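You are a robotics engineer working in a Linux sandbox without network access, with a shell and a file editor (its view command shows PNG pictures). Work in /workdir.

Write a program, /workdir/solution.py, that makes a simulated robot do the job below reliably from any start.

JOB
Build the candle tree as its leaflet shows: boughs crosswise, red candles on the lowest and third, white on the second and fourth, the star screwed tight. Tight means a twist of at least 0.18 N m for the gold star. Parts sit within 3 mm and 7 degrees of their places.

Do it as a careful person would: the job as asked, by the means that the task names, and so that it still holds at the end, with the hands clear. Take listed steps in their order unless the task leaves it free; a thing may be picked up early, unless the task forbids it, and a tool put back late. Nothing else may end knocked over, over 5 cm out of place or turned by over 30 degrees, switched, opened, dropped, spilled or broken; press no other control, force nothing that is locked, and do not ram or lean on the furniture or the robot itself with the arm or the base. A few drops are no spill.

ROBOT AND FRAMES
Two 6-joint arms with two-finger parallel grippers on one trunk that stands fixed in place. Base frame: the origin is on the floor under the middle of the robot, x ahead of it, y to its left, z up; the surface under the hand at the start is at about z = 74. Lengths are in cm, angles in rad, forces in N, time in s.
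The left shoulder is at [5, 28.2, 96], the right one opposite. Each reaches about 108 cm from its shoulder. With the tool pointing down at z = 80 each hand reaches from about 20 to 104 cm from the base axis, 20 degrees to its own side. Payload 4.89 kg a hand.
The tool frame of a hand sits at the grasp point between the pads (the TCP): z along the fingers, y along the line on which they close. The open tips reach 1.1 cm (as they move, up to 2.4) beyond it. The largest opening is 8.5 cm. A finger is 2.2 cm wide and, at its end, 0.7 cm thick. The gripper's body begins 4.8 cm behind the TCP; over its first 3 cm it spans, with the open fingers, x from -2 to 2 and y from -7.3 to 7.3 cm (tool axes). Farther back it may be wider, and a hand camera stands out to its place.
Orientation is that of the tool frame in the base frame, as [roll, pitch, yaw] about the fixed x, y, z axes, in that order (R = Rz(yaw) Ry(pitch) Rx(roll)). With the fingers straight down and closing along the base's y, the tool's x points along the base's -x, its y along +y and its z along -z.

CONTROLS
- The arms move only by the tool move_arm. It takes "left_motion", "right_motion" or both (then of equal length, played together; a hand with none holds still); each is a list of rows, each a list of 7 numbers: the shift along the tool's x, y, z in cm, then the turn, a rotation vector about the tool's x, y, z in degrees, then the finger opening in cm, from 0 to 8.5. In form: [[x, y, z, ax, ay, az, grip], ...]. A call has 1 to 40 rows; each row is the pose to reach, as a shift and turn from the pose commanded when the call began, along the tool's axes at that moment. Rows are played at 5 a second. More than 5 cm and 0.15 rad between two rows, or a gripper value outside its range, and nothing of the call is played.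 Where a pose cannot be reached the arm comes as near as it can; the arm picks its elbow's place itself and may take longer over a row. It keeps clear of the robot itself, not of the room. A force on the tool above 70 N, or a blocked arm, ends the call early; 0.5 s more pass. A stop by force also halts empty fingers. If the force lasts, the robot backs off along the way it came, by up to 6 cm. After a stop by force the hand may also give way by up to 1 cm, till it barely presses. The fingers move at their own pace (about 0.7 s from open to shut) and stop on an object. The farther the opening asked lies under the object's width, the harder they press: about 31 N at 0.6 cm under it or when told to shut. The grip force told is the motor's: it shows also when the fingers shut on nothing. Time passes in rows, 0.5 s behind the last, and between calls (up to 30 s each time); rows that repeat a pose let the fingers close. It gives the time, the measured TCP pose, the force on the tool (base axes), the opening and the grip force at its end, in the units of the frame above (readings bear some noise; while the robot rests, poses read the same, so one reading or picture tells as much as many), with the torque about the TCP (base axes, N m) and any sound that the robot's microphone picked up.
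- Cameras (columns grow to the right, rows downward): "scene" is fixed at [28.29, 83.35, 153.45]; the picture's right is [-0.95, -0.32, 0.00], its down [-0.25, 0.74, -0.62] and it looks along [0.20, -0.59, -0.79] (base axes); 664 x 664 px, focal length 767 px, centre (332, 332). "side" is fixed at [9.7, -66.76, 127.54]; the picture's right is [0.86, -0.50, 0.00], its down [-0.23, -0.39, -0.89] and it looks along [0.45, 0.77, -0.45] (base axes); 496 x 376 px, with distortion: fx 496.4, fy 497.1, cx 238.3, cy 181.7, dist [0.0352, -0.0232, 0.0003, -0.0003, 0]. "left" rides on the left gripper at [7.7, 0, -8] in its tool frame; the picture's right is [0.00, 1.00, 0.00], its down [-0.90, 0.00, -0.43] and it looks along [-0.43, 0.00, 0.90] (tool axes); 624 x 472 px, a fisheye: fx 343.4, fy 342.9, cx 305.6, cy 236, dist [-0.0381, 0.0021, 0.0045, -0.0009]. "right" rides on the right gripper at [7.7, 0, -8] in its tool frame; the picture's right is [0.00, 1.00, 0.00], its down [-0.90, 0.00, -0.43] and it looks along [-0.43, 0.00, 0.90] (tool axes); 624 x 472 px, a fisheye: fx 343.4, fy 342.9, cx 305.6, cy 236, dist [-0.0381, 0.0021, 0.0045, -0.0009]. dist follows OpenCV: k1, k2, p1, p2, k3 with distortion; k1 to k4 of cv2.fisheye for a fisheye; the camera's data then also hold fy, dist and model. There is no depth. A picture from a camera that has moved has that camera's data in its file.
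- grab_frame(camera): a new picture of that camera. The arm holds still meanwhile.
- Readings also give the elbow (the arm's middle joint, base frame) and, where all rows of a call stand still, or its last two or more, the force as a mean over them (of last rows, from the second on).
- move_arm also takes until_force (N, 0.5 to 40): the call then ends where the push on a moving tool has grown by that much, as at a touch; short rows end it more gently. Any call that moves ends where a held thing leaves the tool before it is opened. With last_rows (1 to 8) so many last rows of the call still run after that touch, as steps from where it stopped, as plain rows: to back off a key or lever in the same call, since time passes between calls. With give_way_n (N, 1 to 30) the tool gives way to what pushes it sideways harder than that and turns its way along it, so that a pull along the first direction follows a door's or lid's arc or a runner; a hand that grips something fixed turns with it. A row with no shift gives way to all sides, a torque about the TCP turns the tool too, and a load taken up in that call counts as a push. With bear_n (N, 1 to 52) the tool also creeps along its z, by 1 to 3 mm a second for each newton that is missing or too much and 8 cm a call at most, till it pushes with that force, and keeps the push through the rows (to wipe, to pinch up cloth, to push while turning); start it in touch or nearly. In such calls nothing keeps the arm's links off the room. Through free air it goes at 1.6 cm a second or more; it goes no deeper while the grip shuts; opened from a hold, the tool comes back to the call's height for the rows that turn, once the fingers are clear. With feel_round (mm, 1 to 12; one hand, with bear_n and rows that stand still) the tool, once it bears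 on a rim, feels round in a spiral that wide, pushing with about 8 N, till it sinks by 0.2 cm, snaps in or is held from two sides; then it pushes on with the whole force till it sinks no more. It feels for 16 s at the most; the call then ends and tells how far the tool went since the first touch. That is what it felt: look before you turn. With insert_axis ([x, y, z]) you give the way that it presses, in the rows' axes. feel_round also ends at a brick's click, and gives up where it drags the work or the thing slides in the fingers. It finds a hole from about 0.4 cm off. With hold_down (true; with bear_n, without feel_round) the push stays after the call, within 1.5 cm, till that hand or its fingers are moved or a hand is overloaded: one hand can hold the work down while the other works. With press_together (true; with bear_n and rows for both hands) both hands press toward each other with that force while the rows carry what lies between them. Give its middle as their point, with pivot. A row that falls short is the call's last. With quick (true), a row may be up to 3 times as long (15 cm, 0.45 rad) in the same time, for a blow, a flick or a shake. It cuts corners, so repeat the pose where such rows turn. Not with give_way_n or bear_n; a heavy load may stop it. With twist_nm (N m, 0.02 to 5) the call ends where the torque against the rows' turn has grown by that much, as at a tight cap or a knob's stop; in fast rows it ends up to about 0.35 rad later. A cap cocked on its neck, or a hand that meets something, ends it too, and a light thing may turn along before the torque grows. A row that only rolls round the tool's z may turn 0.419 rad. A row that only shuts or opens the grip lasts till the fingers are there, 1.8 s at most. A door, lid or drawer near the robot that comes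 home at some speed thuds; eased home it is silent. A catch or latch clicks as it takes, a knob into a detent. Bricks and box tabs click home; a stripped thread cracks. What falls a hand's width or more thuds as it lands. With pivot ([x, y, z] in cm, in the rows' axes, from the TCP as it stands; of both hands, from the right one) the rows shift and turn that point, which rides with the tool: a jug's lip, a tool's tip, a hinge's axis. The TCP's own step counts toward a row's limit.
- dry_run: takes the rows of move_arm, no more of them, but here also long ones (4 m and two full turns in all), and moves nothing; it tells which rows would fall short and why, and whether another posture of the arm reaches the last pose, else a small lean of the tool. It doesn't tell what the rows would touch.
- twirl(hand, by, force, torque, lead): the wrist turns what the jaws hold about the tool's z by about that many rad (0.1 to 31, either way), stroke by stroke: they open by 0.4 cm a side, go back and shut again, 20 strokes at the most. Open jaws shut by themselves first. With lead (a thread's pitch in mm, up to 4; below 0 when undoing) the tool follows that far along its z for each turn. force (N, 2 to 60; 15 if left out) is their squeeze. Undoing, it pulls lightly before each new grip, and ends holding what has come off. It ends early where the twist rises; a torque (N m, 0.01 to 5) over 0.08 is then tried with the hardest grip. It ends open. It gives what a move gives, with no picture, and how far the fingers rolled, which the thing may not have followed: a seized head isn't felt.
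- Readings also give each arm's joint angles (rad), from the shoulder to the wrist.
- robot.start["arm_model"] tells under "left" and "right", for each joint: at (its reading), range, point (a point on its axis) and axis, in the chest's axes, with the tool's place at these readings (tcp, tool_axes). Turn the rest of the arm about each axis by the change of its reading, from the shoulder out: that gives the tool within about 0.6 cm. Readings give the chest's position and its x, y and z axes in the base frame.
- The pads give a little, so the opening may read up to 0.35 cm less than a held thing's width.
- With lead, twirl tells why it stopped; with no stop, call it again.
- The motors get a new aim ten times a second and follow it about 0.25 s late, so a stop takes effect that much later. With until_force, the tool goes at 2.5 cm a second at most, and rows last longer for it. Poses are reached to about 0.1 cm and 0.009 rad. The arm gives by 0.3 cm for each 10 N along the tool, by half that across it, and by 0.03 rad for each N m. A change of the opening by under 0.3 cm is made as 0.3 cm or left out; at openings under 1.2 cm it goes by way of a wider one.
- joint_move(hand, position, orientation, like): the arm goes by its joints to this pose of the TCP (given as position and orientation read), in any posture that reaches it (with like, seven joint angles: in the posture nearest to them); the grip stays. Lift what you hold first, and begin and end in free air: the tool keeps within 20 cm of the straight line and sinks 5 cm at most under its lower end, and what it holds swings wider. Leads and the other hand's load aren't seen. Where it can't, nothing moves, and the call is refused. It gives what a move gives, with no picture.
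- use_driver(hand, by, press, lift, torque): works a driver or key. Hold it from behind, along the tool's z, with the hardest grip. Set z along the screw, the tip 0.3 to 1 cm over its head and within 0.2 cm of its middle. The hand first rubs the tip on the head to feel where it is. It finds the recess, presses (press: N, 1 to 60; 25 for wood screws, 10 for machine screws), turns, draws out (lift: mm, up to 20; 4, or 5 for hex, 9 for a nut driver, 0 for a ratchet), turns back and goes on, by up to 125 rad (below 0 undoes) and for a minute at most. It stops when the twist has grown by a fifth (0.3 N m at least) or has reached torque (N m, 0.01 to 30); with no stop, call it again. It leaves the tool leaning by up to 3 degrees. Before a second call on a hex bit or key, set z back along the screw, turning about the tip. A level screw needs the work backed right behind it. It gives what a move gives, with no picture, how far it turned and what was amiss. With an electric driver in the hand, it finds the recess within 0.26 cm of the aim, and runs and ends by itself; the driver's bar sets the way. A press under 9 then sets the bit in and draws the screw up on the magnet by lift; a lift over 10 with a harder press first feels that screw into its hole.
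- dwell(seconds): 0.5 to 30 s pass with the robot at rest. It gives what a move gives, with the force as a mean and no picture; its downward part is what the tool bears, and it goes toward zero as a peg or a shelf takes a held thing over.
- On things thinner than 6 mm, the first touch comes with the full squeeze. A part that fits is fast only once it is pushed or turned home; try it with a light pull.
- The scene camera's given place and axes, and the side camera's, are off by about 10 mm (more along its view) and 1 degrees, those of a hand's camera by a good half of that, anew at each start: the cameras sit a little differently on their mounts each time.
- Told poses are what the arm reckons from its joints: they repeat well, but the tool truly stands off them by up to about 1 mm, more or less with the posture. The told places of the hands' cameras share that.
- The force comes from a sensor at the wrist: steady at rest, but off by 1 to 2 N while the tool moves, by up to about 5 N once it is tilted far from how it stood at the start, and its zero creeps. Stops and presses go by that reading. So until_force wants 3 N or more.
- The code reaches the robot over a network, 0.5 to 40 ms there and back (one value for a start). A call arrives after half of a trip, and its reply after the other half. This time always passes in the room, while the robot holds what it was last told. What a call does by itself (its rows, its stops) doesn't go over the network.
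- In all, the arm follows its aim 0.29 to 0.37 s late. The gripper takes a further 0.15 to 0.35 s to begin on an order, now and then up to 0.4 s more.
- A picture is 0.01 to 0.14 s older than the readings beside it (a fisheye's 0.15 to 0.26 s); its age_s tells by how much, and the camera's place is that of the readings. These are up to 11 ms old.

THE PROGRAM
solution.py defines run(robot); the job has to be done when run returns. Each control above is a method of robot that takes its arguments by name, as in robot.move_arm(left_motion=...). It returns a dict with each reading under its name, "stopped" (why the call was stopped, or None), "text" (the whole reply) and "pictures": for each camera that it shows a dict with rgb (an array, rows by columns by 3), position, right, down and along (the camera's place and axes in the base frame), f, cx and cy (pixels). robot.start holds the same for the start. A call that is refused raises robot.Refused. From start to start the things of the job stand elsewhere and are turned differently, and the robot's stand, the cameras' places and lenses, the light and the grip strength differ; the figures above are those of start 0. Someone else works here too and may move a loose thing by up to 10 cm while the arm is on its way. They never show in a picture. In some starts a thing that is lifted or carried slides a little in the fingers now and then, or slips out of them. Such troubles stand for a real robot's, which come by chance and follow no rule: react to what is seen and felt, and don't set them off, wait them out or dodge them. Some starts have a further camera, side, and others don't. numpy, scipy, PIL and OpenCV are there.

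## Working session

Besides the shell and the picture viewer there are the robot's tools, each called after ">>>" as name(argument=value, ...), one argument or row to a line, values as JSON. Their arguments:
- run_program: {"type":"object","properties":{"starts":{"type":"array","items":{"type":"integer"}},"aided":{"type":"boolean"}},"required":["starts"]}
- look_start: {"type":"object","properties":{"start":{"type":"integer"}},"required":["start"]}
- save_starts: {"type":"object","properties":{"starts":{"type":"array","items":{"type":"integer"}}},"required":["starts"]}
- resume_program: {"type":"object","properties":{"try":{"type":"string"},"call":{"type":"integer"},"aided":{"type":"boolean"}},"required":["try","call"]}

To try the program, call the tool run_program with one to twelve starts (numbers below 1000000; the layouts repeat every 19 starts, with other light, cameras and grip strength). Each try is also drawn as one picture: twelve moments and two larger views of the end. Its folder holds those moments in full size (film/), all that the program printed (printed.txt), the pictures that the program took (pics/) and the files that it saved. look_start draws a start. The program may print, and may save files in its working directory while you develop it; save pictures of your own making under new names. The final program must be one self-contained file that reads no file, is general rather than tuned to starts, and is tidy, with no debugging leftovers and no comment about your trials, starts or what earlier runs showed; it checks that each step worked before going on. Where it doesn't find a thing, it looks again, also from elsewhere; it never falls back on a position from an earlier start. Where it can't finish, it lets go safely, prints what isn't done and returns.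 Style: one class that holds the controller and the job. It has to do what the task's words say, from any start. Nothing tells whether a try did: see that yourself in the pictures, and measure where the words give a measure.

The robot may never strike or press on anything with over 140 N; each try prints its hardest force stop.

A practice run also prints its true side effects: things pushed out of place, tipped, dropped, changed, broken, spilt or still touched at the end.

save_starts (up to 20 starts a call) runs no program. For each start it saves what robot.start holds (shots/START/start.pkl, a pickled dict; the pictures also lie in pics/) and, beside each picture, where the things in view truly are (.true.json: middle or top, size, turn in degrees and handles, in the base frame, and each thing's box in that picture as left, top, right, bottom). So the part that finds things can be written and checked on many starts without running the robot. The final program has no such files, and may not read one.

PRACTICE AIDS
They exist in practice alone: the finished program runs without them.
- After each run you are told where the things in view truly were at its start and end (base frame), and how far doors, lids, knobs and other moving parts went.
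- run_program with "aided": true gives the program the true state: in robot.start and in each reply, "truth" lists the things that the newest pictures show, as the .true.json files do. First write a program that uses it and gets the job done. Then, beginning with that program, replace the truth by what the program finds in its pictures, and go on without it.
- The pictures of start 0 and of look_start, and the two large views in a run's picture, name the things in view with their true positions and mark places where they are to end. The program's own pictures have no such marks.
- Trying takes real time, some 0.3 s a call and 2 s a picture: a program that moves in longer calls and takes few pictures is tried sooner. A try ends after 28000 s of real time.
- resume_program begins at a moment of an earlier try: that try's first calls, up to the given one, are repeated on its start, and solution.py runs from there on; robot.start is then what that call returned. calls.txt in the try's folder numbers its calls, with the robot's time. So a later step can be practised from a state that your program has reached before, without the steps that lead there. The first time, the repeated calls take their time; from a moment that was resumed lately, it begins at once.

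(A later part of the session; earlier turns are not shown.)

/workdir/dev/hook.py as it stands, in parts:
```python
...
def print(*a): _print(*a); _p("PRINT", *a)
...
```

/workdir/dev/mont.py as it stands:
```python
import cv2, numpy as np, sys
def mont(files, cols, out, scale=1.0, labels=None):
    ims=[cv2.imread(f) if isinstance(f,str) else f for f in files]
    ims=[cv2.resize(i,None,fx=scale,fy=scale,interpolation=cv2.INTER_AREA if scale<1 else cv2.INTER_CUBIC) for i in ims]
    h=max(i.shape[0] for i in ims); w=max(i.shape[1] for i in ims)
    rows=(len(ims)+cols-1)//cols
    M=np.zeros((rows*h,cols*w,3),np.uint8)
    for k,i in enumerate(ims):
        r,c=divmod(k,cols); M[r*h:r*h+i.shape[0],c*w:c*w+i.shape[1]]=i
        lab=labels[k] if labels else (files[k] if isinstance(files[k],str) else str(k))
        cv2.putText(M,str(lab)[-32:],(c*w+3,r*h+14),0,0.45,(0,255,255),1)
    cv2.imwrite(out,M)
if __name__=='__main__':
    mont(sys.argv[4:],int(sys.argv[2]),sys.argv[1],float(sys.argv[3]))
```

```bash
cd /workdir; cat src/4_fit.py; cat dev/ed.py; cat dev/resume.py; cat dev/build.py
```

```text
# ---------------------------------------------------------------- finding and measuring parts

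def ramp(values, zero, one):
    return np.clip((values - zero) / (one - zero), 0, 1)


def colour_map(view, colour):
    """How well each pixel matches a paint, from 0 to 255. In the shade, green loses its hue."""
    if colour not in view.maps:
        warm, yellow, light = chroma(view.rgb)
        warm, yellow = warm - view.tint[0], yellow - view.tint[1]
        shade = 0.7 * ramp(light - np.percentile(light[::4, ::4], 70), -0.9, -1.2) * ramp(warm, 0.2, 0.08)
        match = {"green": lambda: np.maximum(ramp(warm, -0.18, -0.3), shade) * ramp(yellow, -0.42, -0.3),
                 "red": lambda: ramp(warm - 0.8 * yellow, 0.25, 0.42) * ramp(warm, -0.05, 0.05),
                 "gold": lambda: ramp(yellow - 0.6 * abs(warm), 0.2, 0.38),
                 "white": lambda: (ramp(yellow + 0.5 * warm, -0.04, -0.14) * ramp(abs(warm + 0.1), 0.22, 0.16)
                                   * ramp(light, 3.6, 4.0)),
                 "wood": lambda: ramp(abs(warm - 0.08), 0.34, 0.24) * ramp(abs(yellow - 0.15), 0.4, 0.27),
                 "any": lambda: np.ones_like(warm)}[colour]()
        view.maps[colour] = (255 * match).astype(np.uint8)
    return view.maps[colour]


def crossing(planes, eye, points):
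    """Where sight lines enter a convex piece, 1 being at the points; infinite where they miss it."""
    rate = (points - eye) @ planes[:, :3].T
    rate[abs(rate) < 1e-9] = 1e-9
    at = -(planes[:, :3] @ eye + planes[:, 3]) / rate
    enter, leave = np.where(rate < 0, at, 0).max(1), np.where(rate > 0, at, np.inf).min(1)
    return np.where(enter < leave, enter, np.inf)


def along_loop(loop, eye, spacing):
    """Points at even angles of sight along a closed line, and the line's direction there."""
    corners = np.vstack([loop, loop[:1]])
    steps = np.linspace(0, len(loop), 8 * len(loop) + 1)

    def at(places):
        return np.stack([np.interp(places, np.arange(len(corners)), axis) for axis in corners.T], 1)

    arc = np.r_[0, norm(np.diff(unit(at(steps) - eye), axis=0), axis=1).cumsum()]
    count = max(6, int(arc[-1] / spacing))
    places = np.interp((np.arange(count) + 0.5) * arc[-1] / count, arc, steps)
    return at(places), unit(np.diff(corners, axis=0))[np.minimum(places.astype(int), len(loop) - 1)]


def visible_edges(view, part, others, floor):
    """Points on a part's outline and marks that a view can see: place, outward normal in the picture, paint."""
    pose = part.pose
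    eye = apply(inv(pose), view.pose[:3, 3])
    loops = [(mark, "mark") for mark in part.marks]
    for item in part.pieces:
        sight = unit(item.points - eye)
        ahead = unit(sight.mean(0))
        flat = sight @ np.linalg.svd(ahead[None])[2][1:].T / np.maximum(sight @ ahead, 0.02)[:, None]
        loops.append((item.points[cv2.convexHull(flat.astype(np.float32), returnPoints=False)[:, 0]], item.colour))
    points, tangents, inner, colours = [], [], [], []
    for loop, colour in loops:
        places, ways = along_loop(loop, eye, 3.5 / view.focal[0])
        points.append(places)
        tangents.append(ways)
        inner.append(unit(loop.mean(0) - places))
        colours += [colour] * len(places)
    points, tangents, inner, colours = np.vstack(points), np.vstack(tangents), np.vstack(inner), np.array(colours)
    world = apply(pose, points)
    pixels = project(view, world)
    normals = unit(project(view, apply(pose, points + 0.01 * tangents)) - pixels)[:, ::-1] * (1, -1)
    normals *= -np.sign((normals * (project(view, apply(pose, points + 0.01 * inner)) - pixels)).sum(1))[:, None]
    keep = (sample(view.free, pixels) == 255) & (world[:, 2] > floor)
    near = 1 - 0.15 / norm(points - eye, axis=1)
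    for other in [part] + others:
        local, local_eye = apply(inv(other.pose), world), apply(inv(other.pose), view.pose[:3, 3])
        sight = unit(local - local_eye)
        for item in other.pieces:
            toward = item.centre - local_eye
            close = keep & (toward @ toward - (sight @ toward) ** 2 < (item.radius + 0.2) ** 2)
            if close.any():
                enter = crossing(item.planes + (0, 0, 0, 0.01 if other is part else -0.1), local_eye, local[close])
                keep[close] = (enter > near[close]) & ~(np.isfinite(enter) & (colours[close] == item.colour))
    return points[keep], normals[keep], colours[keep]


def find_edges(view, pixels, normals, colours, reach):
    """For each point the offset along its normal of the likeliest edge, and how distinct that is (0 to 1)."""
    offsets = np.arange(-reach - 3, reach + 4)
    lines = pixels[:, None] + offsets[:, None] * normals[:, None]
    across = normals[:, None, ::-1] * (1, -1)
    profile = sum(sample(view.rgb, lines + k * across).astype(float) for k in (-1, 0, 1)) / 3
    slope = norm(profile[:, 4:-2] - profile[:, 2:-4], axis=2) / (profile.mean((1, 2))[:, None] + 30)
    slope = np.pad(slope, ((0, 0), (1, 1)), constant_values=9.0)
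    paint = np.ones(lines.shape[:2])
    for colour in set(colours) - {"mark"}:
        paint[colours == colour] = sample(colour_map(view, colour), lines[colours == colour]) / 255
    inside, outside = np.maximum(paint[:, :-6], paint[:, 1:-5]), paint[:, 6:]
    strength = slope[:, 1:-1]
    merit = np.sqrt(strength) * (0.15 + 0.2 * inside + np.maximum(inside - outside, 0))
    merit *= (strength >= slope[:, :-2]) & (strength > slope[:, 2:])
    merit *= np.exp(-(offsets[3:-3] / reach) ** 2)
    rows, best = np.arange(len(pixels)), merit.argmax(1)
    before, peak, after = (slope[rows, best + k] for k in range(3))
    fraction = np.clip((after - before) / (2 * np.maximum(2 * peak - before - after, 1e-6)), -0.5, 0.5)
    distinct = ramp(peak, 0.04, 0.22) * (merit[rows, best] > 0) * (0.4 + 0.6 * inside[rows, best])
    return best - reach + fraction, distinct


def fit(part, pose, views, spread, others=(), floor=-1.0, pivot=shift()):
    """Moves a pose till the part's edges lie on those in the pictures.

    `spread` is the expected error along and about the axes of `pivot`, a frame on the part. Gives the
    pose, the share of the visible edges that were found, and the same share for the marks alone."""
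    tries = [align(part, pose, views, spread, others, floor, pivot, reaches)
             for reaches in ((8, 6, 4, 3, 3), (40, 30, 20, 14, 9, 6, 4, 3), (3, 3, 3))]
    return max(tries, key=lambda result: result.score + 0.02 * (result is tries[0]))


def align(part, pose, views, spread, others, floor, pivot, reaches):
    def moved(change):
        return pose @ pivot @ motion(change) @ inv(pivot)

    spread = np.r_[spread, 0.7]  # the last unknown is a common widening of the outline, in pixels
    state = np.zeros(7)
    for reach in reaches:
        change = (state * spread)[:6]
        now, nudged = moved(change), [moved(change + step) for step in 0.01 * np.eye(6)]
        slopes, offsets, distinct, marked = [], [], [], []
        for view in views:
            hiding = list(others) + [load for load in view.loads if load.skin is not part.skin]
            points, normals, colours = visible_edges(view, placed(part, now), hiding, floor)
            if len(points) < 6:
                continue
            pixels = project(view, apply(now, points))
            offset, weight = find_edges(view, pixels, normals, colours, reach)
            columns = [((project(view, apply(near, points)) - pixels) * normals).sum(1) / 0.01 for near in nudged]
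            slopes.append(np.stack(columns + [colours != "mark"], 1) * spread)
            offsets.append(offset - slopes[-1][:, 6] * state[6])
            distinct.append(weight)
            marked.append(colours == "mark")
        if sum(map(len, offsets)) < 12:
            return Record(pose=pose, score=0.0, marks=0.0)
        slopes, offsets, distinct, marked = map(np.concatenate, (slopes, offsets, distinct, marked))
        step = np.zeros(7)
        for scale in reach * np.array([1.0, 0.5, 0.25, 0.2]):
            weights = distinct / (1 + ((offsets - slopes @ step) / scale) ** 2) / 3
            step = np.linalg.solve(slopes.T * weights @ slopes + np.eye(7), slopes.T * weights @ offsets - state)
        state += step
    misses = abs(offsets - slopes @ step)
    bevel = np.maximum(1, 0.08 * norm(slopes[:, :3] / spread[:3], axis=1))  # from close by, a mark is a band
    return Record(pose=moved((state * spread)[:6]), score=(distinct * ramp(misses, 2, 1)).mean(),
                  marks=(distinct * ramp(misses / bevel, 2, 1))[marked].sum() / max(1, marked.sum()))


def cells(points):
    """Rows and columns of points in a plan map."""
    index = np.round((np.asarray(points)[..., :2] - (AREA[0], AREA[2])) / CELL).astype(int)
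    return np.clip(index[..., 0], 0, PLAN[0] - 1), np.clip(index[..., 1], 0, PLAN[1] - 1)


def top_map(parts):
    """Plan map of the parts' heights; far below the table where there is none."""
    tops = np.full(PLAN, -99, np.float32)
    for part in parts:
        points = apply(part.pose, part.skin)
        np.maximum.at(tops, cells(points), points[:, 2].astype(np.float32))
    return tops


def evidence(views, heights, region):
    """Plan maps of how well the views agree that there is a surface with each paint."""
    rows, cols = np.nonzero(region)
    padding = -len(rows) % 100 + 100
    rows, cols = np.pad(rows, (0, padding)).reshape(100, -1), np.pad(cols, (0, padding)).reshape(100, -1)
    maps = {colour: np.zeros(PLAN, np.float32) for colour in ("green", "red", "white", "gold", "wood")}
    for level, colours in ((0.9, maps), (4.0, ("red", "white")), (heights[rows, cols] - 0.5, maps)):
        surface = grid(CELL)[rows, cols]
        surface[..., 2] = level
        total, sums = np.full(rows.shape, 0.05), dict.fromkeys(colours, 0.0)
        for view in views:
            pixels, seen = plan_view(view, surface)
            weight = seen * np.square(unit(surface - view.pose[:3, 3])[..., 2]) ** 2
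            total += weight
            for colour in colours:
                sums[colour] += weight * sample(colour_map(view, colour), pixels) / 255
        for colour in colours:
            maps[colour][rows, cols] = np.maximum(maps[colour][rows, cols], sums[colour] / total * (total > 0.8))
    return maps


def candidates(part, rest, plan, allowed, count):
    """Spots at which the outline of a resting part best fits a plan map of its paint."""
    points = apply(rest, part.skin)[:, :2]
    half = int((norm(points, axis=1).max() + 1.5) / CELL)
    shape = np.zeros((2 * half + 1,) * 2, np.float32)
    shape[tuple((np.round(points / CELL).astype(int) + half).T)] = 1
    border = cv2.dilate(shape, disc(1.25)) - cv2.dilate(shape, disc(0.5))
    template = shape / shape.sum() - border / border.sum()
    long = part.kind in ("bough", "tree")
    period = 180 if long else 360 if lean(rest) > 45 else 180 if part.kind == "star" else 1
    best, best_yaw = np.zeros(PLAN, np.float32), np.zeros(PLAN)
    for yaw in range(0, period, 3 if long else 12):
        turned = cv2.warpAffine(template, cv2.getRotationMatrix2D((half, half), yaw, 1), template.shape)
        match = cv2.filter2D(plan, -1, turned, borderType=cv2.BORDER_CONSTANT)
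        best_yaw[match > best] = yaw
        best = np.maximum(best, match)
    spots = []
    best *= allowed
    while len(spots) < count and best.max() > 0.2:
        row, col = np.unravel_index(best.argmax(), PLAN)
        spots.append(shift(AREA[0] + row * CELL, AREA[2] + col * CELL) @ turn(z=best_yaw[row, col]))
        best[cv2.dilate(top_map([placed(part, spots[-1] @ rest)]), disc(1.5)) > 0] = 0
    return spots


def nearest_views(views, point, count):
    seeing = [view for view in views if sample(view.free, project(view, [point]))[0] == 255]
    return sorted(seeing, key=lambda view: norm(view.pose[:3, 3] - point))[:count]


def believable(part, result, expected=False):
    """Whether a fit shows the part. Less is asked where it is expected than in a search."""
    ease = 0.7 if expected else 1.0
    marked = part.kind in ("bough", "bead") and abs(result.pose[2, 2]) > 0.7
    return (result.score > ease * (0.72 if part.colour in ("red", "green") and part.kind != "stand" else 0.55)
            and (result.marks > ease * 0.78 or not marked))


def measure_loose(part, pose, views, others):
    """Fits a loose part. One that lies flat, or stands upright, is taken to do so exactly."""
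    standing = part.kind == "candle" and lean(pose) < 45
    floor = pose[2, 3] + 1.5 if standing else -1
    free = fit(part, pose, views, (0.7, 0.7, 0.7, 6, 6, 6), others, floor=floor)
    foot = RACK_FLOOR if standing and free.pose[2, 3] > RACK_FLOOR / 2 else 0
    if lean(free.pose) < 20 and free.pose[2, 3] < foot + 1:
        level = shift(*middle(placed(part, free.pose))[:2], foot) @ turn(z=bearing(free.pose[:, 0]))
        flat = fit(part, level, views, (0.5, 0.5, 0.005, 0.01, 0.01, 4), others, floor=floor)
        if flat.score > free.score - 0.1:
            return flat
    return free


def measure_held(held, view, swivel, others):
    """Fits a held part, which can slide along the fingers and swivel between them, a bough even far."""
    grip, bough = inv(held.inner), held.part.kind == "bough"
    pivot = shift(*apply(grip, (0, 0, 1.5))) @ turn(z=bearing(grip[:, 1]) - 90)
    model = Record(**{**vars(held.part), "marks": held.part.marks + held.part.creases})
    spread = (0.2 if bough else 0.05, 0.05, 0.25, 0.2, swivel, 0.2)
    fits = [fit(model, view.tool @ held.inner @ pivot @ turn(y=angle) @ inv(pivot), [view], spread, others, pivot=pivot)
            for angle in ((0, -10, 10, -20, 20, -30, 30) if bough else (0,))]
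    return max(fits, key=lambda result: result.score + 0.1 * (result is fits[0]))


def still_there(part, pose, view, others):
    """Whether one picture shows a part at this pose. A bough's long edges also fit anywhere along its line."""
    slides = sorted(np.arange(-9, 10, 1.5), key=abs) if part.kind == "bough" else [0]
    fits = [fit(part, pose @ shift(x), [view], (0.1, 0.1, 0.1, 1, 1, 1), others) for x in slides]
    best = max(fits, key=lambda result: result.score + result.marks + 0.2 * (result is fits[0]))
    DBG("there", round(best.score, 2), round(best.marks, 2), round(apart(best.pose, pose), 2))
    return best.score > 0.3 and apart(best.pose, pose) < 0.6


def read_scene(views):
    """What a set of views from above shows: relief, paints, and where low things such as parts may be."""
    measured = relief(views)
    heights = filled(measured)
    ground = cv2.morphologyEx(heights, cv2.MORPH_OPEN, disc(2.75))
    maps = evidence(views, heights, cv2.dilate(measured, disc(5)) >= 0)
    maps["wood"] *= ramp(heights - ground, 0.9, 1.8) * ramp(heights - ground, 4.6, 3.8)
    maps["red and green"] = np.minimum(maps["red"] + maps["green"], 1)
    from_tall = CELL * ndimage.distance_transform_edt(cv2.erode(heights, disc(1.75)) < 8)
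    low = (cv2.dilate(measured, disc(1)) >= 0) & (from_tall > np.where(cv2.dilate(ground, disc(1.5)) > 2.75, 8, 3.5))
    return Record(views=views, measured=measured, peaks=cv2.dilate(heights, disc(0.5)), ground=ground, maps=maps,
                  low=low)


def sightings(model, rest, count, known, scene):
    """Believable fits of a part that rests in this attitude, the best first."""
    standing = lean(rest) < 45
    racked = standing and model.kind == "candle"
    yaws = {"stand": (0, 30, 60), "tree": (0, 90)} if standing else {"bead": range(0, 180, 20), "candle": (0, 180)}
    taken = cv2.dilate(top_map(known), disc(0.5)) > 0
    allowed = scene.peaks > 2 if model.kind == "tree" else scene.low & (scene.peaks >= 1.2 * racked)
    results = []
    for spot in candidates(model, rest, scene.maps[model.colour] * ~taken, allowed, count + 4):
        under = scene.ground[cells(spot[:3, 3])]
        lifts = [RACK_FLOOR] if racked else [0] + [under - 0.3] * int(1.2 < under < 4)
        near = nearest_views(scene.views, spot[:3, 3] + (0, 0, 2), 5)
        others = [part for part in known if apart(part.pose, spot) < 20]
        fits = [measure_loose(model, shift(z=lift) @ spot @ turn(z=yaw) @ rest, near, others)
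                for lift in lifts for yaw in yaws.get(model.kind, (0,))]
        DBG("cand", model.name, round(lean(rest)), spot[:2, 3], max((round(f.score, 2), round(f.marks, 2)) for f in fits))
        results += [result for result in fits if believable(model, result)
                    and -0.7 < apply(result.pose, model.skin)[:, 2].min() < max(lifts) + 1.6]
    return sorted(results, key=lambda result: -result.score)


def detect(wanted, known, scene):
    """Gives a pose to each of the wanted parts that the scene shows, apart from the known parts."""
    known = list(known)
    groups = {part.name: [other for other in wanted if other.name == part.name] for part in wanted}
    for rank, missing in itertools.product(range(3), groups.values()):
        if not missing or rank >= len(missing[0].rests):
            continue
        model = missing[0]
        for result in sightings(model, model.rests[rank], len(missing), known, scene):
            centre = middle(placed(model, result.pose))
            if missing and all(norm(centre - middle(part)) > 2.5 for part in known if part.colour == model.colour):
                missing[0].pose = result.pose
                known.append(missing.pop(0))
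import re
class F:
    def __init__(self,p): self.p='/workdir/src/'+p.replace('.py','')+'.py'; self.s=open(self.p).read()
    def sub(self,a,b,cnt=1):
        assert self.s.count(a)>=1, a
        self.s=self.s.replace(a,b,cnt)
    def method(self,name,new):
        m=re.search(r'    def %s\(.*?(?=\n    def |\n    # ----|\n\ndef run)'%name,self.s,re.S); assert m,name
        self.s=self.s[:m.start()]+(new.strip('\n')+'\n' if new else '')+self.s[m.end()+(0 if new else 1):]
    def func(self,name,new):
        m=re.search(r'^def %s\(.*?(?=\n\n(?:def |@|# ---)|\Z)'%name,self.s,re.S|re.M); assert m,name
        self.s=self.s[:m.start()]+new.strip('\n')+'\n'+self.s[m.end():]
    def save(self): open(self.p,'w').write(self.s)
"""usage: resume.py snapfile [extra.py...]  -> solution.py that goes on from that snapshot"""
import sys,zlib,base64,os
blob=base64.b64encode(zlib.compress(open(sys.argv[1],'rb').read(),9)).decode()
open('/workdir/dev/_r.py','w').write('''
import zlib, base64
_S = pickle.loads(zlib.decompress(base64.b64decode("%s")))
def _prepare(self):
    pool = [self.stand] + self.loose; _S.pop('setbacks', 0); _S.pop('arms', 0)
    for k, v in _S.items():
        if isinstance(v, list):
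            parts = []
            for name, pose, seen, host, seat in v:
                p = pool.pop([q.name for q in pool].index(name)); p.pose, p.last_seen, p.host, p.seat = pose, seen, host, seat; parts.append(p)
            setattr(self, k, parts)
        elif isinstance(v, np.ndarray): setattr(self, k, v.astype(getattr(self, k).dtype))
        elif v is not None: setattr(self, k, v)
    for p in self.tree + self.loose: p.host = p.host and [q for q in self.tree if q.name == p.host][0]
    _L.done = list(self.tree[1:]); _L.job = self
    if "_tamper" in globals(): _tamper(self)
    return True
TreeBuilder.prepare = _prepare
_add = TreeBuilder.add
TreeBuilder.add = lambda self, *a: _L.done.pop(0) if _L.done else _add(self, *a)
''' % blob)
os.system('cd /workdir && python dev/build.py dev dev/_r.py '+' '.join(sys.argv[2:]))
import glob,sys,re
src='\n\n\n'.join(open(f).read().strip('\n') for f in sorted(glob.glob('/workdir/src/*.py')))+'\n'
open('/workdir/dev/sol.py','w').write(src+'\n\ndef DBG(*a): pass\n')
mode=sys.argv[1] if len(sys.argv)>1 else ''
if mode=='dev': open('/workdir/solution.py','w').write(src+open('/workdir/dev/hook.py').read()+''.join(open(f).read() for f in sys.argv[2:]))
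if mode=='final': open('/workdir/solution.py','w').write(''.join(l for l in src.splitlines(True) if not l.strip().startswith('DBG(')))
```

```bash
cd /workdir; grep -n -A6 "^def upright\|^def at_height\|^def lean\|^def pointing" src/1_geometry.py; cat dev/common.py | head -60; grep -h planted runs/058_start110/log.txt | head; ls runs/058_start116 runs/058_start112 runs/058_start110 | grep snap | tr '\n' ' '
```

```text
68:def lean(pose):
69-    """Angle between a pose's z axis and the vertical."""
70-    return float(np.degrees(np.arccos(np.clip(pose[2, 2], -1, 1))))
71-
72-
73-def apart(a, b):
74-    """Horizontal distance of two poses."""
--
78:def pointing(yaw=0.0, tilt=0.0):
79-    """Tool attitude, fingers down. A tilt below zero lowers the camera's side."""
80-    return turn(z=yaw) @ turn(y=180 + tilt)
81-
82-
83:def at_height(pose, height):
84-    return shift(z=height - pose[2, 3]) @ pose
85-
86-
87:def upright(pose, height=0.0):
88-    """A pose without its lean, at a height."""
89-    return shift(*pose[:2, 3], height) @ turn(z=bearing(pose[:, 0]))
90-
91-
92-def circle(radius, z, x=0.0, count=32):
93-    angles = np.arange(count) * 2 * np.pi / count
import sys,os,pickle,time,json; sys.path.insert(0,'/workdir/dev')
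os.system('cd /workdir && python dev/build.py')
from sol import *
from mont import mont
np.set_printoptions(precision=2,suppress=True,linewidth=200)
def tool_of(read,h):
    T=shift(*read[h+'_position']); T[:3,:3]=Rotation.from_euler('xyz',read[h+'_orientation']).as_matrix(); return T
def old_mount(m):
    return motion(np.r_[m[:3],-np.degrees(m[3:6])])
def load_log(folder,mounts=None):
    V=[]
    for l in pickle.load(open(folder+'/log.pkl','rb')):
        h=l['hand']
        if h not in HANDS: continue
        v=make_view(l['pic'],h,tool_of(l['read'],h),l['read'][h+'_width']); v.told=shift(z=-74)@v.told; v.tool=shift(z=-74)@v.tool; v.truth=l['read'].get('truth'); v.tag=l['tag']; v.read=l['read']
        set_mount(v,old_mount(mounts[h]) if mounts else np.eye(4)); V.append(v)
    return V
def survey(s):
    C=pickle.load(open('/workdir/dev/cal008.pkl','rb'))
    return load_log(f'/workdir/runs/008_start{s}',{h:C[s,h] for h in HANDS})
def bgr(v): return v.rgb[...,::-1].copy()
def prep(V):
    for h in HANDS:
        W=[v for v in V if v.hand==h]
        if W:
            t=table_tint(W[:12])
            for v in W: v.tint=t; v.maps={}
    return V
def draw(v,part,pose,others=(),floor=-1,size=None,im=None,col=(255,0,255),out=400):
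    P,N,C=visible_edges(v,placed(part,pose),list(others),floor)
    if len(P)==0: return np.zeros((out,out,3),np.uint8)
    px=project(v,apply(pose,P)); c=(px.min(0)+px.max(0))/2; size=size or max(np.ptp(px,axis=0).max()*1.15+16,60)
    k=out/size; M=np.array([[k,0,out/2-k*c[0]],[0,k,out/2-k*c[1]]])
    im=cv2.warpAffine(bgr(v),M,(out,out),flags=cv2.INTER_CUBIC)
    for p in px@M[:,:2].T+M[:,2]: cv2.circle(im,tuple(np.round(p*8).astype(int).tolist()),8,col,-1,cv2.LINE_AA,3)
    return im
def part_named(n):
    return make_stand() if n=='stand' else make_bead() if n=='bead' else make_star() if n=='star' else make_candle(n.split()[0]) if 'candle' in n else make_bough(int(n.split()[0]),n.split()[0]!='10')
part_named=functools.lru_cache(None)(part_named)
def load_dbg(folder):
    D=pickle.load(open('/workdir/runs/'+folder+'/dbg.pkl','rb')); V=[]
    for d in D['views']:
        v=Record(**d); v.rgb=cv2.imdecode(np.frombuffer(d['jpg'],np.uint8),1); v.maps={}; v.loads=[placed(part_named(n),p) for n,p in d['loads']]
        set_mount(v,inv(v.told)@v.pose); V.append(v)
    F=[Record(name=n,part=part_named(n),pose=p,views=[V[i] for i in vs],res=r,others=[placed(part_named(a),b) for a,b in o],floor=fl) for n,p,vs,r,o,fl in D['fits']]
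    return Record(views=V,fits=F,D=D)
def truth_of(v,name):
    T=[t for t in v.truth or [] if name in t['name']]
    return np.array(T[0]['centre'])-(0,0,74) if T else None
class Refused(Exception): pass
def job_from(snap,start=0):
    class R:
        class Refused(Exception): pass
    R.start=pickle.load(open(f'/workdir/shots/{start}/start.pkl','rb'))
    J=TreeBuilder(R); S=pickle.load(open('/workdir/runs/'+snap,'rb')); pool=[J.stand]+J.loose; S.pop('setbacks',0); S.pop('arms',0)
    for k,v in S.items():
        if isinstance(v,list):
            parts=[]
            for name,pose,seen,host,seat in v:
                p=pool.pop([q.name for q in pool].index(name)); p.pose,p.last_seen,p.host,p.seat=pose,seen,host,seat; parts.append(p)
planted [0. 0. 0.] [-0.05 -0.01  0.21 -0.09 -0.06 -0.25] []
planted [0. 0. 0.] [-0.01 -0.09  0.58  0.86  1.26  0.31] []
planted [0.1 0.  0. ] [ 0.05 -0.14  1.    2.25  2.48  0.2 ] []
planted [0.05 0.09 0.  ] [-0.    0.01  0.64  0.76  1.45 -0.02] []
planted [-0.05  0.09  0.  ] [-0.14 -0.06  0.88  1.7   2.75  0.79] []
planted [-0.1  0.   0. ] [-0.14 -0.04  1.07  2.32  2.77  0.41] []
planted [-0.05 -0.09  0.  ] [-0.09 -0.09  1.17  2.68  3.14  0.51] []
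planted [ 0.05 -0.09  0.  ] [-0.04 -0.14  1.4   3.55  4.4   0.27] []
snap1_120.pkl snap2_153.pkl snap3_180.pkl snap10_521.pkl snap11_570.pkl snap12_597.pkl snap13_629.pkl snap14_659.pkl snap15_686.pkl snap16_713.pkl snap17_745.pkl snap1_164.pkl snap2_233.pkl snap3_261.pkl snap4_289.pkl snap5_322.pkl snap6_371.pkl snap7_398.pkl snap8_425.pkl snap9_490.pkl snap10_505.pkl snap11_554.pkl snap12_581.pkl snap13_612.pkl snap14_641.pkl snap15_668.pkl snap16_695.pkl snap17_726.pkl snap1_202.pkl snap2_272.pkl snap3_299.pkl snap4_326.pkl snap5_358.pkl snap6_388.pkl snap7_415.pkl snap8_442.pkl snap9_475.pkl 
```

```bash
cd /workdir; cat dev/hook.py
```

```text
# ======== development hook ========
import pickle, time, traceback
np.set_printoptions(precision=2, suppress=True, linewidth=220, legacy="1.25")
_L = Record(out=[], views=[], fits=[], t0=time.process_time(), calls=0, job=None)
def _p(*a): _L.out.append(" ".join(f"{x:.2f}" if isinstance(x, (float, np.floating)) else str(x) for x in a))
def _true(job, point, kind=""):
    T = [t for t in job.reading.get("truth", []) if kind in t["name"]]
    if not T: return None
    t = min(T, key=lambda t: norm(np.array(t["centre"]) - (0, 0, 74) - point))
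    d = point - t["centre"] + (0, 0, 74)
    return (d, t["yaw"], t["tilt"]) if norm(d) < 3 else None
def _plain(v):
    if isinstance(v, list): return [(p.name, p.pose, p.last_seen, p.host and p.host.name, p.seat) for p in v]
    return v.astype(np.float16) if isinstance(v, np.ndarray) else None if isinstance(v, Record) else v
class _Counted:
    def __init__(self, robot): self._robot = robot
    def __getattr__(self, name):
        thing = getattr(self._robot, name)
        if name in ("start", "Refused"): return thing
        def call(**k):
            _L.calls += 1
            return thing(**k)
        return call
def _pack(v):
    if isinstance(v, dict): return v
    d = {k: x for k, x in vars(v).items() if k not in ("maps", "free", "rgb", "loads")}
    d["jpg"] = cv2.imencode(".jpg", v.rgb, [cv2.IMWRITE_JPEG_QUALITY, 97, cv2.IMWRITE_JPEG_SAMPLING_FACTOR, cv2.IMWRITE_JPEG_SAMPLING_FACTOR_444])[1].tobytes(); d["loads"] = [(o.name, o.pose) for o in v.loads]
    return d
def DBG(tag, *a):
    if tag in ("added", "stock"): open("log.txt", "w").write("\n".join(_L.out) + "\n")
    if tag == "move":
        job, hand, goal, err, opt = a; r = job.reading; _L.job = job
        heard = [l for l in r["text"].split("\n") if "heard" in l]
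        _p("    mv", hand[0], f"t{r['clock']:.0f} c{_L.calls}", goal[:3, 3], "e", err, "F", r[hand + "_ft_force"], "w", r[hand + "_width"], str(r["stopped"] or "")[:40], *heard)
        if heard: _p("HEARD", *heard)
    elif tag == "look":
        job, v = a; v.number = len(_L.views); v.truth = job.reading.get("truth"); _L.views.append(v); _p("    look", v.number)
        if v.number > 50 and v.number % 10 == 0: _L.views[:-5] = [_pack(w) for w in _L.views[:-5]]
    elif tag == "fit":
        part, pose, views, res, others, floor = a
        if len(views) <= 3:
            _L.fits.append((part.name, pose, [v.number for v in views], res, [(o.name, o.pose) for o in others], floor))
            _p("    fit", len(_L.fits) - 1, part.name, [v.number for v in views], as_vector(inv(pose) @ res.pose), res.score, res.marks)
    elif tag in ("cand", "bough"): _p("    " + tag, *a)
    elif tag == "  twist": _p(tag, *a[:2], _true(a[2], middle(a[2].stand), "stand"))
    elif tag == "dry":
        if "in reach" not in a[0]: _p("dry", a[0][:200])
    elif tag == "tree":
        job, r = a; t = _true(job, middle(placed(job.stand, r.pose)), "stand")
        _p("  tree", (r.pose - job.stand.pose)[:2, 3], r.score, "true", t and t[0][:2])
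    elif tag == "stock":
        job, scene = a
        _p("stock", [p.name for p in job.missing()], f"cpu {time.process_time() - _L.t0:.0f}")
        for p in job.things(): _p("    ", p.name, middle(p), round(lean(p.pose)), _true(job, middle(p)))
        f = lambda H: np.where((H < 0)[..., None], 90, cv2.applyColorMap(np.uint8(np.sqrt(np.clip(H, 0, 30) / 30) * 255), cv2.COLORMAP_TURBO))
        cv2.imwrite(f"map{len(_L.views)}.png", np.vstack([f(scene.measured), f(job.maps()[..., 0])]))
    elif tag == "post":
        job, = a; t = _true(job, middle(job.stand), "stand"); _p("post", job.stand.pose[:2, 3], bearing(job.stand.pose[:, 0]), t and (t[0], round(wrap(bearing(job.stand.pose[:, 0]) - t[1], 90), 1)))
    elif tag == "closed":
        job, hand, part = a; _p("closed", part.name, _true(job, middle(part)), job.force(hand), job.reading[hand + "_finger_force"])
    elif tag == "held":
        job, hand, d, res = a; _p("held", d, res.score, "true", _true(job, middle(placed(job.held[hand].part, res.pose))))
    elif tag == "planted":
        job, hand = a[:2]; _p("planted", *a[2:], [t["tilt"] for t in job.reading.get("truth", []) if "bough" in t["name"]])
    elif tag == "added":
        job, part = a; pickle.dump({k: _plain(v) for k, v in vars(job).items() if k not in ("robot", "reading", "setbacks", "boughs", "candles")}, open(f"snap{len(job.tree) - 1}_{_L.calls}.pkl", "wb")); _p("ADDED", part.name, _true(job, middle(part), part.kind), "stand", _true(job, middle(job.stand), "stand"), f"t {job.reading['clock']:.0f} cpu {time.process_time() - _L.t0:.0f}")
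    else: _p(tag, *a)
_run, _print = run, print
def print(*a): _print(*a); _p("PRINT", *a)
def run(robot):
    try: _run(_Counted(robot))
    except Exception: print(traceback.format_exc()[-1500:])
    import resource; _p("MEM", resource.getrusage(0).ru_maxrss // 1024)
    open("log.txt", "w").write("\n".join(_L.out) + "\n")
    V = [_pack(v) for v in _L.views]
    j = _L.job
    pickle.dump(dict(views=V, fits=_L.fits, relief=j.relief.astype(np.float16), clutter=j.clutter.astype(np.float16), tree=[(p.name, p.pose) for p in j.tree], loose=[(p.name, p.pose) for p in j.loose]), open("dbg.pkl", "wb"))
```

```bash
cd /workdir; python - <<'E'
import glob,re,numpy as np
rows=[]
for f in sorted(glob.glob('runs/0[3-5]*/log.txt')):
    for l in open(f):
        if l.startswith('planted'):
            m=re.findall(r'\[([^\]]*)\]',l)
            n=np.array(m[0].split(),float); e=np.array(m[1].split(),float)
            rows.append((f.split('/')[1],n,e))
z=np.array([r[2][2] for r in rows if not r[1].any()])
print(len(z),np.histogram(z,np.arange(-0.2,1.6,0.1)))
for r in rows:
    if r[2][2]>0.4 or r[1].any(): print(r[0],r[1],r[2])
E
```

```text
577 (array([  0,   0,  28, 299, 216,   9,   2,   6,   2,  10,   4,   0,   0,
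         0,   1,   0,   0]), array([-0.2, -0.1,  0. ,  0.1,  0.2,  0.3,  0.4,  0.5,  0.6,  0.7,  0.8,
        0.9,  1. ,  1.1,  1.2,  1.3,  1.4,  1.5]))
034_start25 [0. 0. 0.] [-0.07 -0.03  0.83  2.75 -3.03 -0.26]
034_start25 [0.1 0.  0. ] [ 0.02 -0.09  0.22 -0.05 -0.27  0.33]
034_start34 [0. 0. 0.] [ 0.01  0.04  0.75 -2.5  -2.3   0.24]
034_start34 [0.1 0.  0. ] [ 0.07 -0.03  0.25 -0.09  0.02 -0.28]
036_start39 [0. 0. 0.] [-0.06  0.01  0.81 -2.99 -2.85  0.06]
036_start39 [0.1 0.  0. ] [ 0.1  -0.04  0.16 -0.17 -0.03  0.1 ]
036_start53 [0. 0. 0.] [-0.15 -0.06  0.46  1.06  0.64  0.74]
036_start56 [0. 0. 0.] [ 0.03  0.02  0.78 -3.64 -0.35 -0.03]
036_start56 [0.1 0.  0. ] [ 0.03  0.14  0.9  -4.84 -0.23 -0.08]
036_start56 [0.05 0.09 0.  ] [ 0.01  0.1   0.78 -4.1  -0.12  0.32]
036_start56 [-0.05  0.09  0.  ] [ 0.02 -0.06  0.16  0.06 -0.5   0.62]
042_start35 [0. 0. 0.] [0.03 0.   0.55 0.28 0.24 0.25]
043_start45 [0. 0. 0.] [ 0.04  0.07  0.78 -3.75 -0.32 -0.14]
043_start45 [0.1 0.  0. ] [ 0.03  0.08  0.81 -4.33 -0.34  0.25]
043_start45 [0.05 0.09 0.  ] [-0.01  0.01  0.75 -4.3  -0.33  0.59]
043_start45 [-0.05  0.09  0.  ] [ 0.05 -0.07  0.22 -0.96 -0.42  0.4 ]
043_start47 [0. 0. 0.] [ 0.01  0.08  0.79 -4.43 -0.35  0.09]
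043_start47 [0.1 0.  0. ] [ 0.1   0.13  0.86 -4.69 -0.55 -0.17]
043_start47 [0.05 0.09 0.  ] [ 0.03  0.16  0.87 -4.94 -0.58  0.52]
043_start47 [-0.05  0.09  0.  ] [-0.01  0.15  0.89 -4.99 -0.64  0.38]
043_start47 [-0.1  0.   0. ] [ 0.01 -0.03  0.13 -0.64 -0.59  0.09]
043_start47 [0. 0. 0.] [-0.01  0.03  0.72 -3.37 -3.49  0.15]
043_start47 [0.1 0.  0. ] [ 0.09 -0.05  0.15 -0.15 -0.16  0.22]
043_start57 [0. 0. 0.] [-0.06  0.08  0.83 -5.13 -0.32 -0.07]
043_start57 [0.1 0.  0. ] [ 0.04  0.14  0.93 -5.67 -0.48  0.15]
043_start57 [0.05 0.09 0.  ] [-0.02  0.01  0.14 -0.9  -0.51  0.33]
046_start61 [0. 0. 0.] [-0.13 -0.12  0.42 -0.91 -0.62 -0.58]
046_start67 [0. 0. 0.] [-0.01  0.09  0.83 -3.85  0.33  0.31]
046_start67 [0.1 0.  0. ] [ 0.01 -0.05  0.27 -1.49 -0.25 -0.98]
046_start67 [0. 0. 0.] [ 0.07  0.    0.66  2.89 -4.86  0.31]
046_start67 [0.1 0.  0. ] [ 0.04 -0.14  0.16  0.08 -0.01  0.22]
047_start12 [0. 0. 0.] [-0.02  0.02  0.79 -2.65 -2.94  0.04]
047_start12 [0.1 0.  0. ] [ 0.05 -0.05  0.17  0.19 -0.11 -0.49]
047_start2 [0. 0. 0.] [0.02 0.01 0.6  2.62 2.12 0.05]
047_start2 [0.1 0.  0. ] [-0.03 -0.    0.71  3.18  2.5   0.54]
047_start2 [0.05 0.09 0.  ] [-0.12  0.    0.82  3.67  2.81  1.07]
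047_start2 [-0.05  0.09  0.  ] [-0.17  0.02  0.82  4.06  3.14  0.75]
047_start2 [-0.1  0.   0. ] [-0.17 -0.05  0.83  3.96  3.13  0.47]
047_start2 [-0.05 -0.09  0.  ] [-0.11 -0.03  0.34  1.21  0.45 -0.11]
051_start79 [0. 0. 0.] [ 0.01  0.05  0.6  -2.73 -5.19 -0.32]
051_start79 [0.1 0.  0. ] [ 0.06  0.05  0.18  0.12 -0.68 -0.51]
051_start82 [0. 0. 0.] [0.02 0.   0.54 2.23 2.37 0.05]
051_start86 [0. 0. 0.] [-0.08  0.12  1.25 -5.04  1.14 -0.18]
051_start86 [0.1 0.  0. ] [-0.04  0.23  1.4  -6.23  1.58  0.45]
051_start86 [0.05 0.09 0.  ] [-0.1   0.16  1.27 -5.82  1.58 -0.08]
051_start86 [-0.05  0.09  0.  ] [-0.03 -0.05  0.26 -0.64  0.13  0.29]
051_start87 [0. 0. 0.] [ 0.02 -0.02  0.53 -0.18  2.76  0.24]
053_start88 [0. 0. 0.] [-0.05 -0.02  0.79 -2.55 -2.25  0.03]
053_start88 [0.1 0.  0. ] [ 0.04 -0.01  0.19  0.12  0.23 -0.49]
053_start88 [0. 0. 0.] [-0.01  0.02  0.76 -2.96 -5.35  0.42]
053_start88 [0.1 0.  0. ] [ 0.1  -0.02  0.24  0.08 -0.4  -0.52]
053_start90 [0. 0. 0.] [-0.04  0.01  0.75  3.8  -0.22  0.09]
053_start90 [0.1 0.  0. ] [ 0.06 -0.03  0.23  0.86 -0.18  0.32]
053_start97 [0. 0. 0.] [-0.01 -0.01  0.61 -2.54  2.08 -0.21]
053_start97 [0.1 0.  0. ] [ 0.14  0.01  0.77 -3.49  2.9   0.23]
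053_start97 [0.05 0.09 0.  ] [-0.03 -0.02  0.77 -3.52  2.82  0.49]
053_start97 [-0.05  0.09  0.  ] [-0.09 -0.06  0.66 -3.03  2.72  1.12]
053_start97 [-0.1  0.   0. ] [-0.1  -0.1   0.26 -1.3   0.16 -0.02]
058_start110 [0. 0. 0.] [-0.01 -0.09  0.58  0.86  1.26  0.31]
058_start110 [0.1 0.  0. ] [ 0.05 -0.14  1.    2.25  2.48  0.2 ]
058_start110 [0.05 0.09 0.  ] [-0.    0.01  0.64  0.76  1.45 -0.02]
058_start110 [-0.05  0.09  0.  ] [-0.14 -0.06  0.88  1.7   2.75  0.79]
058_start110 [-0.1  0.   0. ] [-0.14 -0.04  1.07  2.32  2.77  0.41]
058_start110 [-0.05 -0.09  0.  ] [-0.09 -0.09  1.17  2.68  3.14  0.51]
058_start110 [ 0.05 -0.09  0.  ] [-0.04 -0.14  1.4   3.55  4.4   0.27]
058_start111 [0. 0. 0.] [ 0.04 -0.01  0.73  2.87 -3.87 -0.  ]
058_start111 [0.1 0.  0. ] [ 0.08 -0.11  0.77  3.26 -4.   -0.53]
058_start111 [0.05 0.09 0.  ] [ 0.08  0.04  0.16 -0.46 -0.2  -0.09]
```

```bash
cd /workdir; sed -n 60,90p dev/common.py; grep -v "^    " runs/058_start116/log.txt | tail -45 | cut -c1-220; grep -n "bead" runs/058_start116/log.txt | tail -30 | cut -c1-200
```

```text
                p=pool.pop([q.name for q in pool].index(name)); p.pose,p.last_seen,p.host,p.seat=pose,seen,host,seat; parts.append(p)
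            setattr(J,k,parts)
        elif isinstance(v,np.ndarray): setattr(J,k,v.astype(getattr(J,k).dtype))
        elif v is not None: setattr(J,k,v)
    for p in J.tree+J.loose: p.host=p.host and [q for q in J.tree if q.name==p.host][0]
    return J
there 0.85 1.00 0.01
stock [] cpu 137
PRINT Trying again: something is in the way of the left hand.
plan bead 0 None
aside bead [59.  34.   1.5] 1.77
locate bead 0.94 0.00
there 0.84 0.00 0.01
locate bead 0.82 1.00
there 0.82 1.00 0.00
stock [] cpu 141
PRINT Trying again: something is in the way of the left hand.
stock [] cpu 146
plan bead 0 None
PRINT Trying again: there is no room to handle the bead.
plan bead 0 None
aside bead [59.  37.   1.5] 1.81
locate bead 0.89 0.00
there 0.89 0.00 0.00
locate bead 0.83 1.00
there 0.86 1.00 0.00
stock [] cpu 150
PRINT Trying again: something is in the way of the left hand.
plan bead 0 None
PRINT Trying again: there is no room to handle the bead.
stock ['bead'] cpu 154
stock [] cpu 168
plan bead 0 None
PRINT Trying again: there is no room to handle the bead.
plan bead 0 None
PRINT Trying again: there is no room to handle the bead.
plan bead 0 None
PRINT Trying again: there is no room to handle the bead.
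stock [] cpu 174
plan bead 36 ('left', 2.14, [array([ 44.22, -14.85,   2.85,  -0.  ,  -0.  , -14.99]), array([45.96, 18.02, 22.05,  0.  , -0.  , 12.23])])
locate bead 0.28 0.84
PRINT Trying again: the bead is not where it was.
stock ['bead'] cpu 183
stock ['bead'] cpu 196
stock ['bead'] cpu 212
PRINT Trying again: no bead was found.
stock ['bead'] cpu 225
stock ['bead'] cpu 239
PRINT The job is not done: no bead was found.
PRINT Not on the tree: star, bead
MEM 315
1524:     bead [45.96 18.02 16.75] 0 None
1529:PRINT Trying again: no bead was found.
1578:    cand bead 0 [ 40.5  -42.25] (0.35, 0.45)
1579:    cand bead 0 [ 44.75 -33.5 ] (0.36, 0.47)
1580:    cand bead 0 [ 71. -53.] (0.22, 0.25)
1581:    cand bead 90 [ 40.5  -42.25] (0.45, 0.49)
1582:    cand bead 90 [ 44.75 -33.5 ] (0.49, 0.0)
1583:    cand bead 90 [ 71.25 -53.  ] (0.38, 0.46)
1584:stock ['bead'] cpu 225
1587:     bead [45.96 18.02  5.65] 0 None
1591:     bead [45.96 18.02  9.35] 0 None
1595:     bead [45.96 18.02 13.05] 0 None
1599:     bead [45.96 18.02 16.75] 0 None
1652:    cand bead 0 [ 49.5 -37. ] (0.46, 0.43)
1653:    cand bead 0 [49.    4.25] (0.12, 0.22)
1654:    cand bead 0 [70.25 38.75] (0.45, 0.76)
1655:    cand bead 0 [ 39.75 -42.5 ] (0.29, 0.44)
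1656:    cand bead 0 [ 63.25 -40.25] (0.23, 0.23)
1657:    cand bead 90 [ 49.5  -37.25] (0.53, 0.68)
1658:    cand bead 90 [49.25  4.5 ] (0.08, 0.0)
1659:    cand bead 90 [70.25 38.75] (0.47, 0.33)
1660:    cand bead 90 [ 39.5  -42.75] (0.44, 0.0)
1661:    cand bead 90 [ 63.25 -40.25] (0.33, 0.54)
1662:stock ['bead'] cpu 239
1665:     bead [45.96 18.02  5.65] 0 None
1669:     bead [45.96 18.02  9.35] 0 None
1673:     bead [45.96 18.02 13.05] 0 None
1677:     bead [45.96 18.02 16.75] 0 None
1682:PRINT The job is not done: no bead was found.
1683:PRINT Not on the tree: star, bead
```

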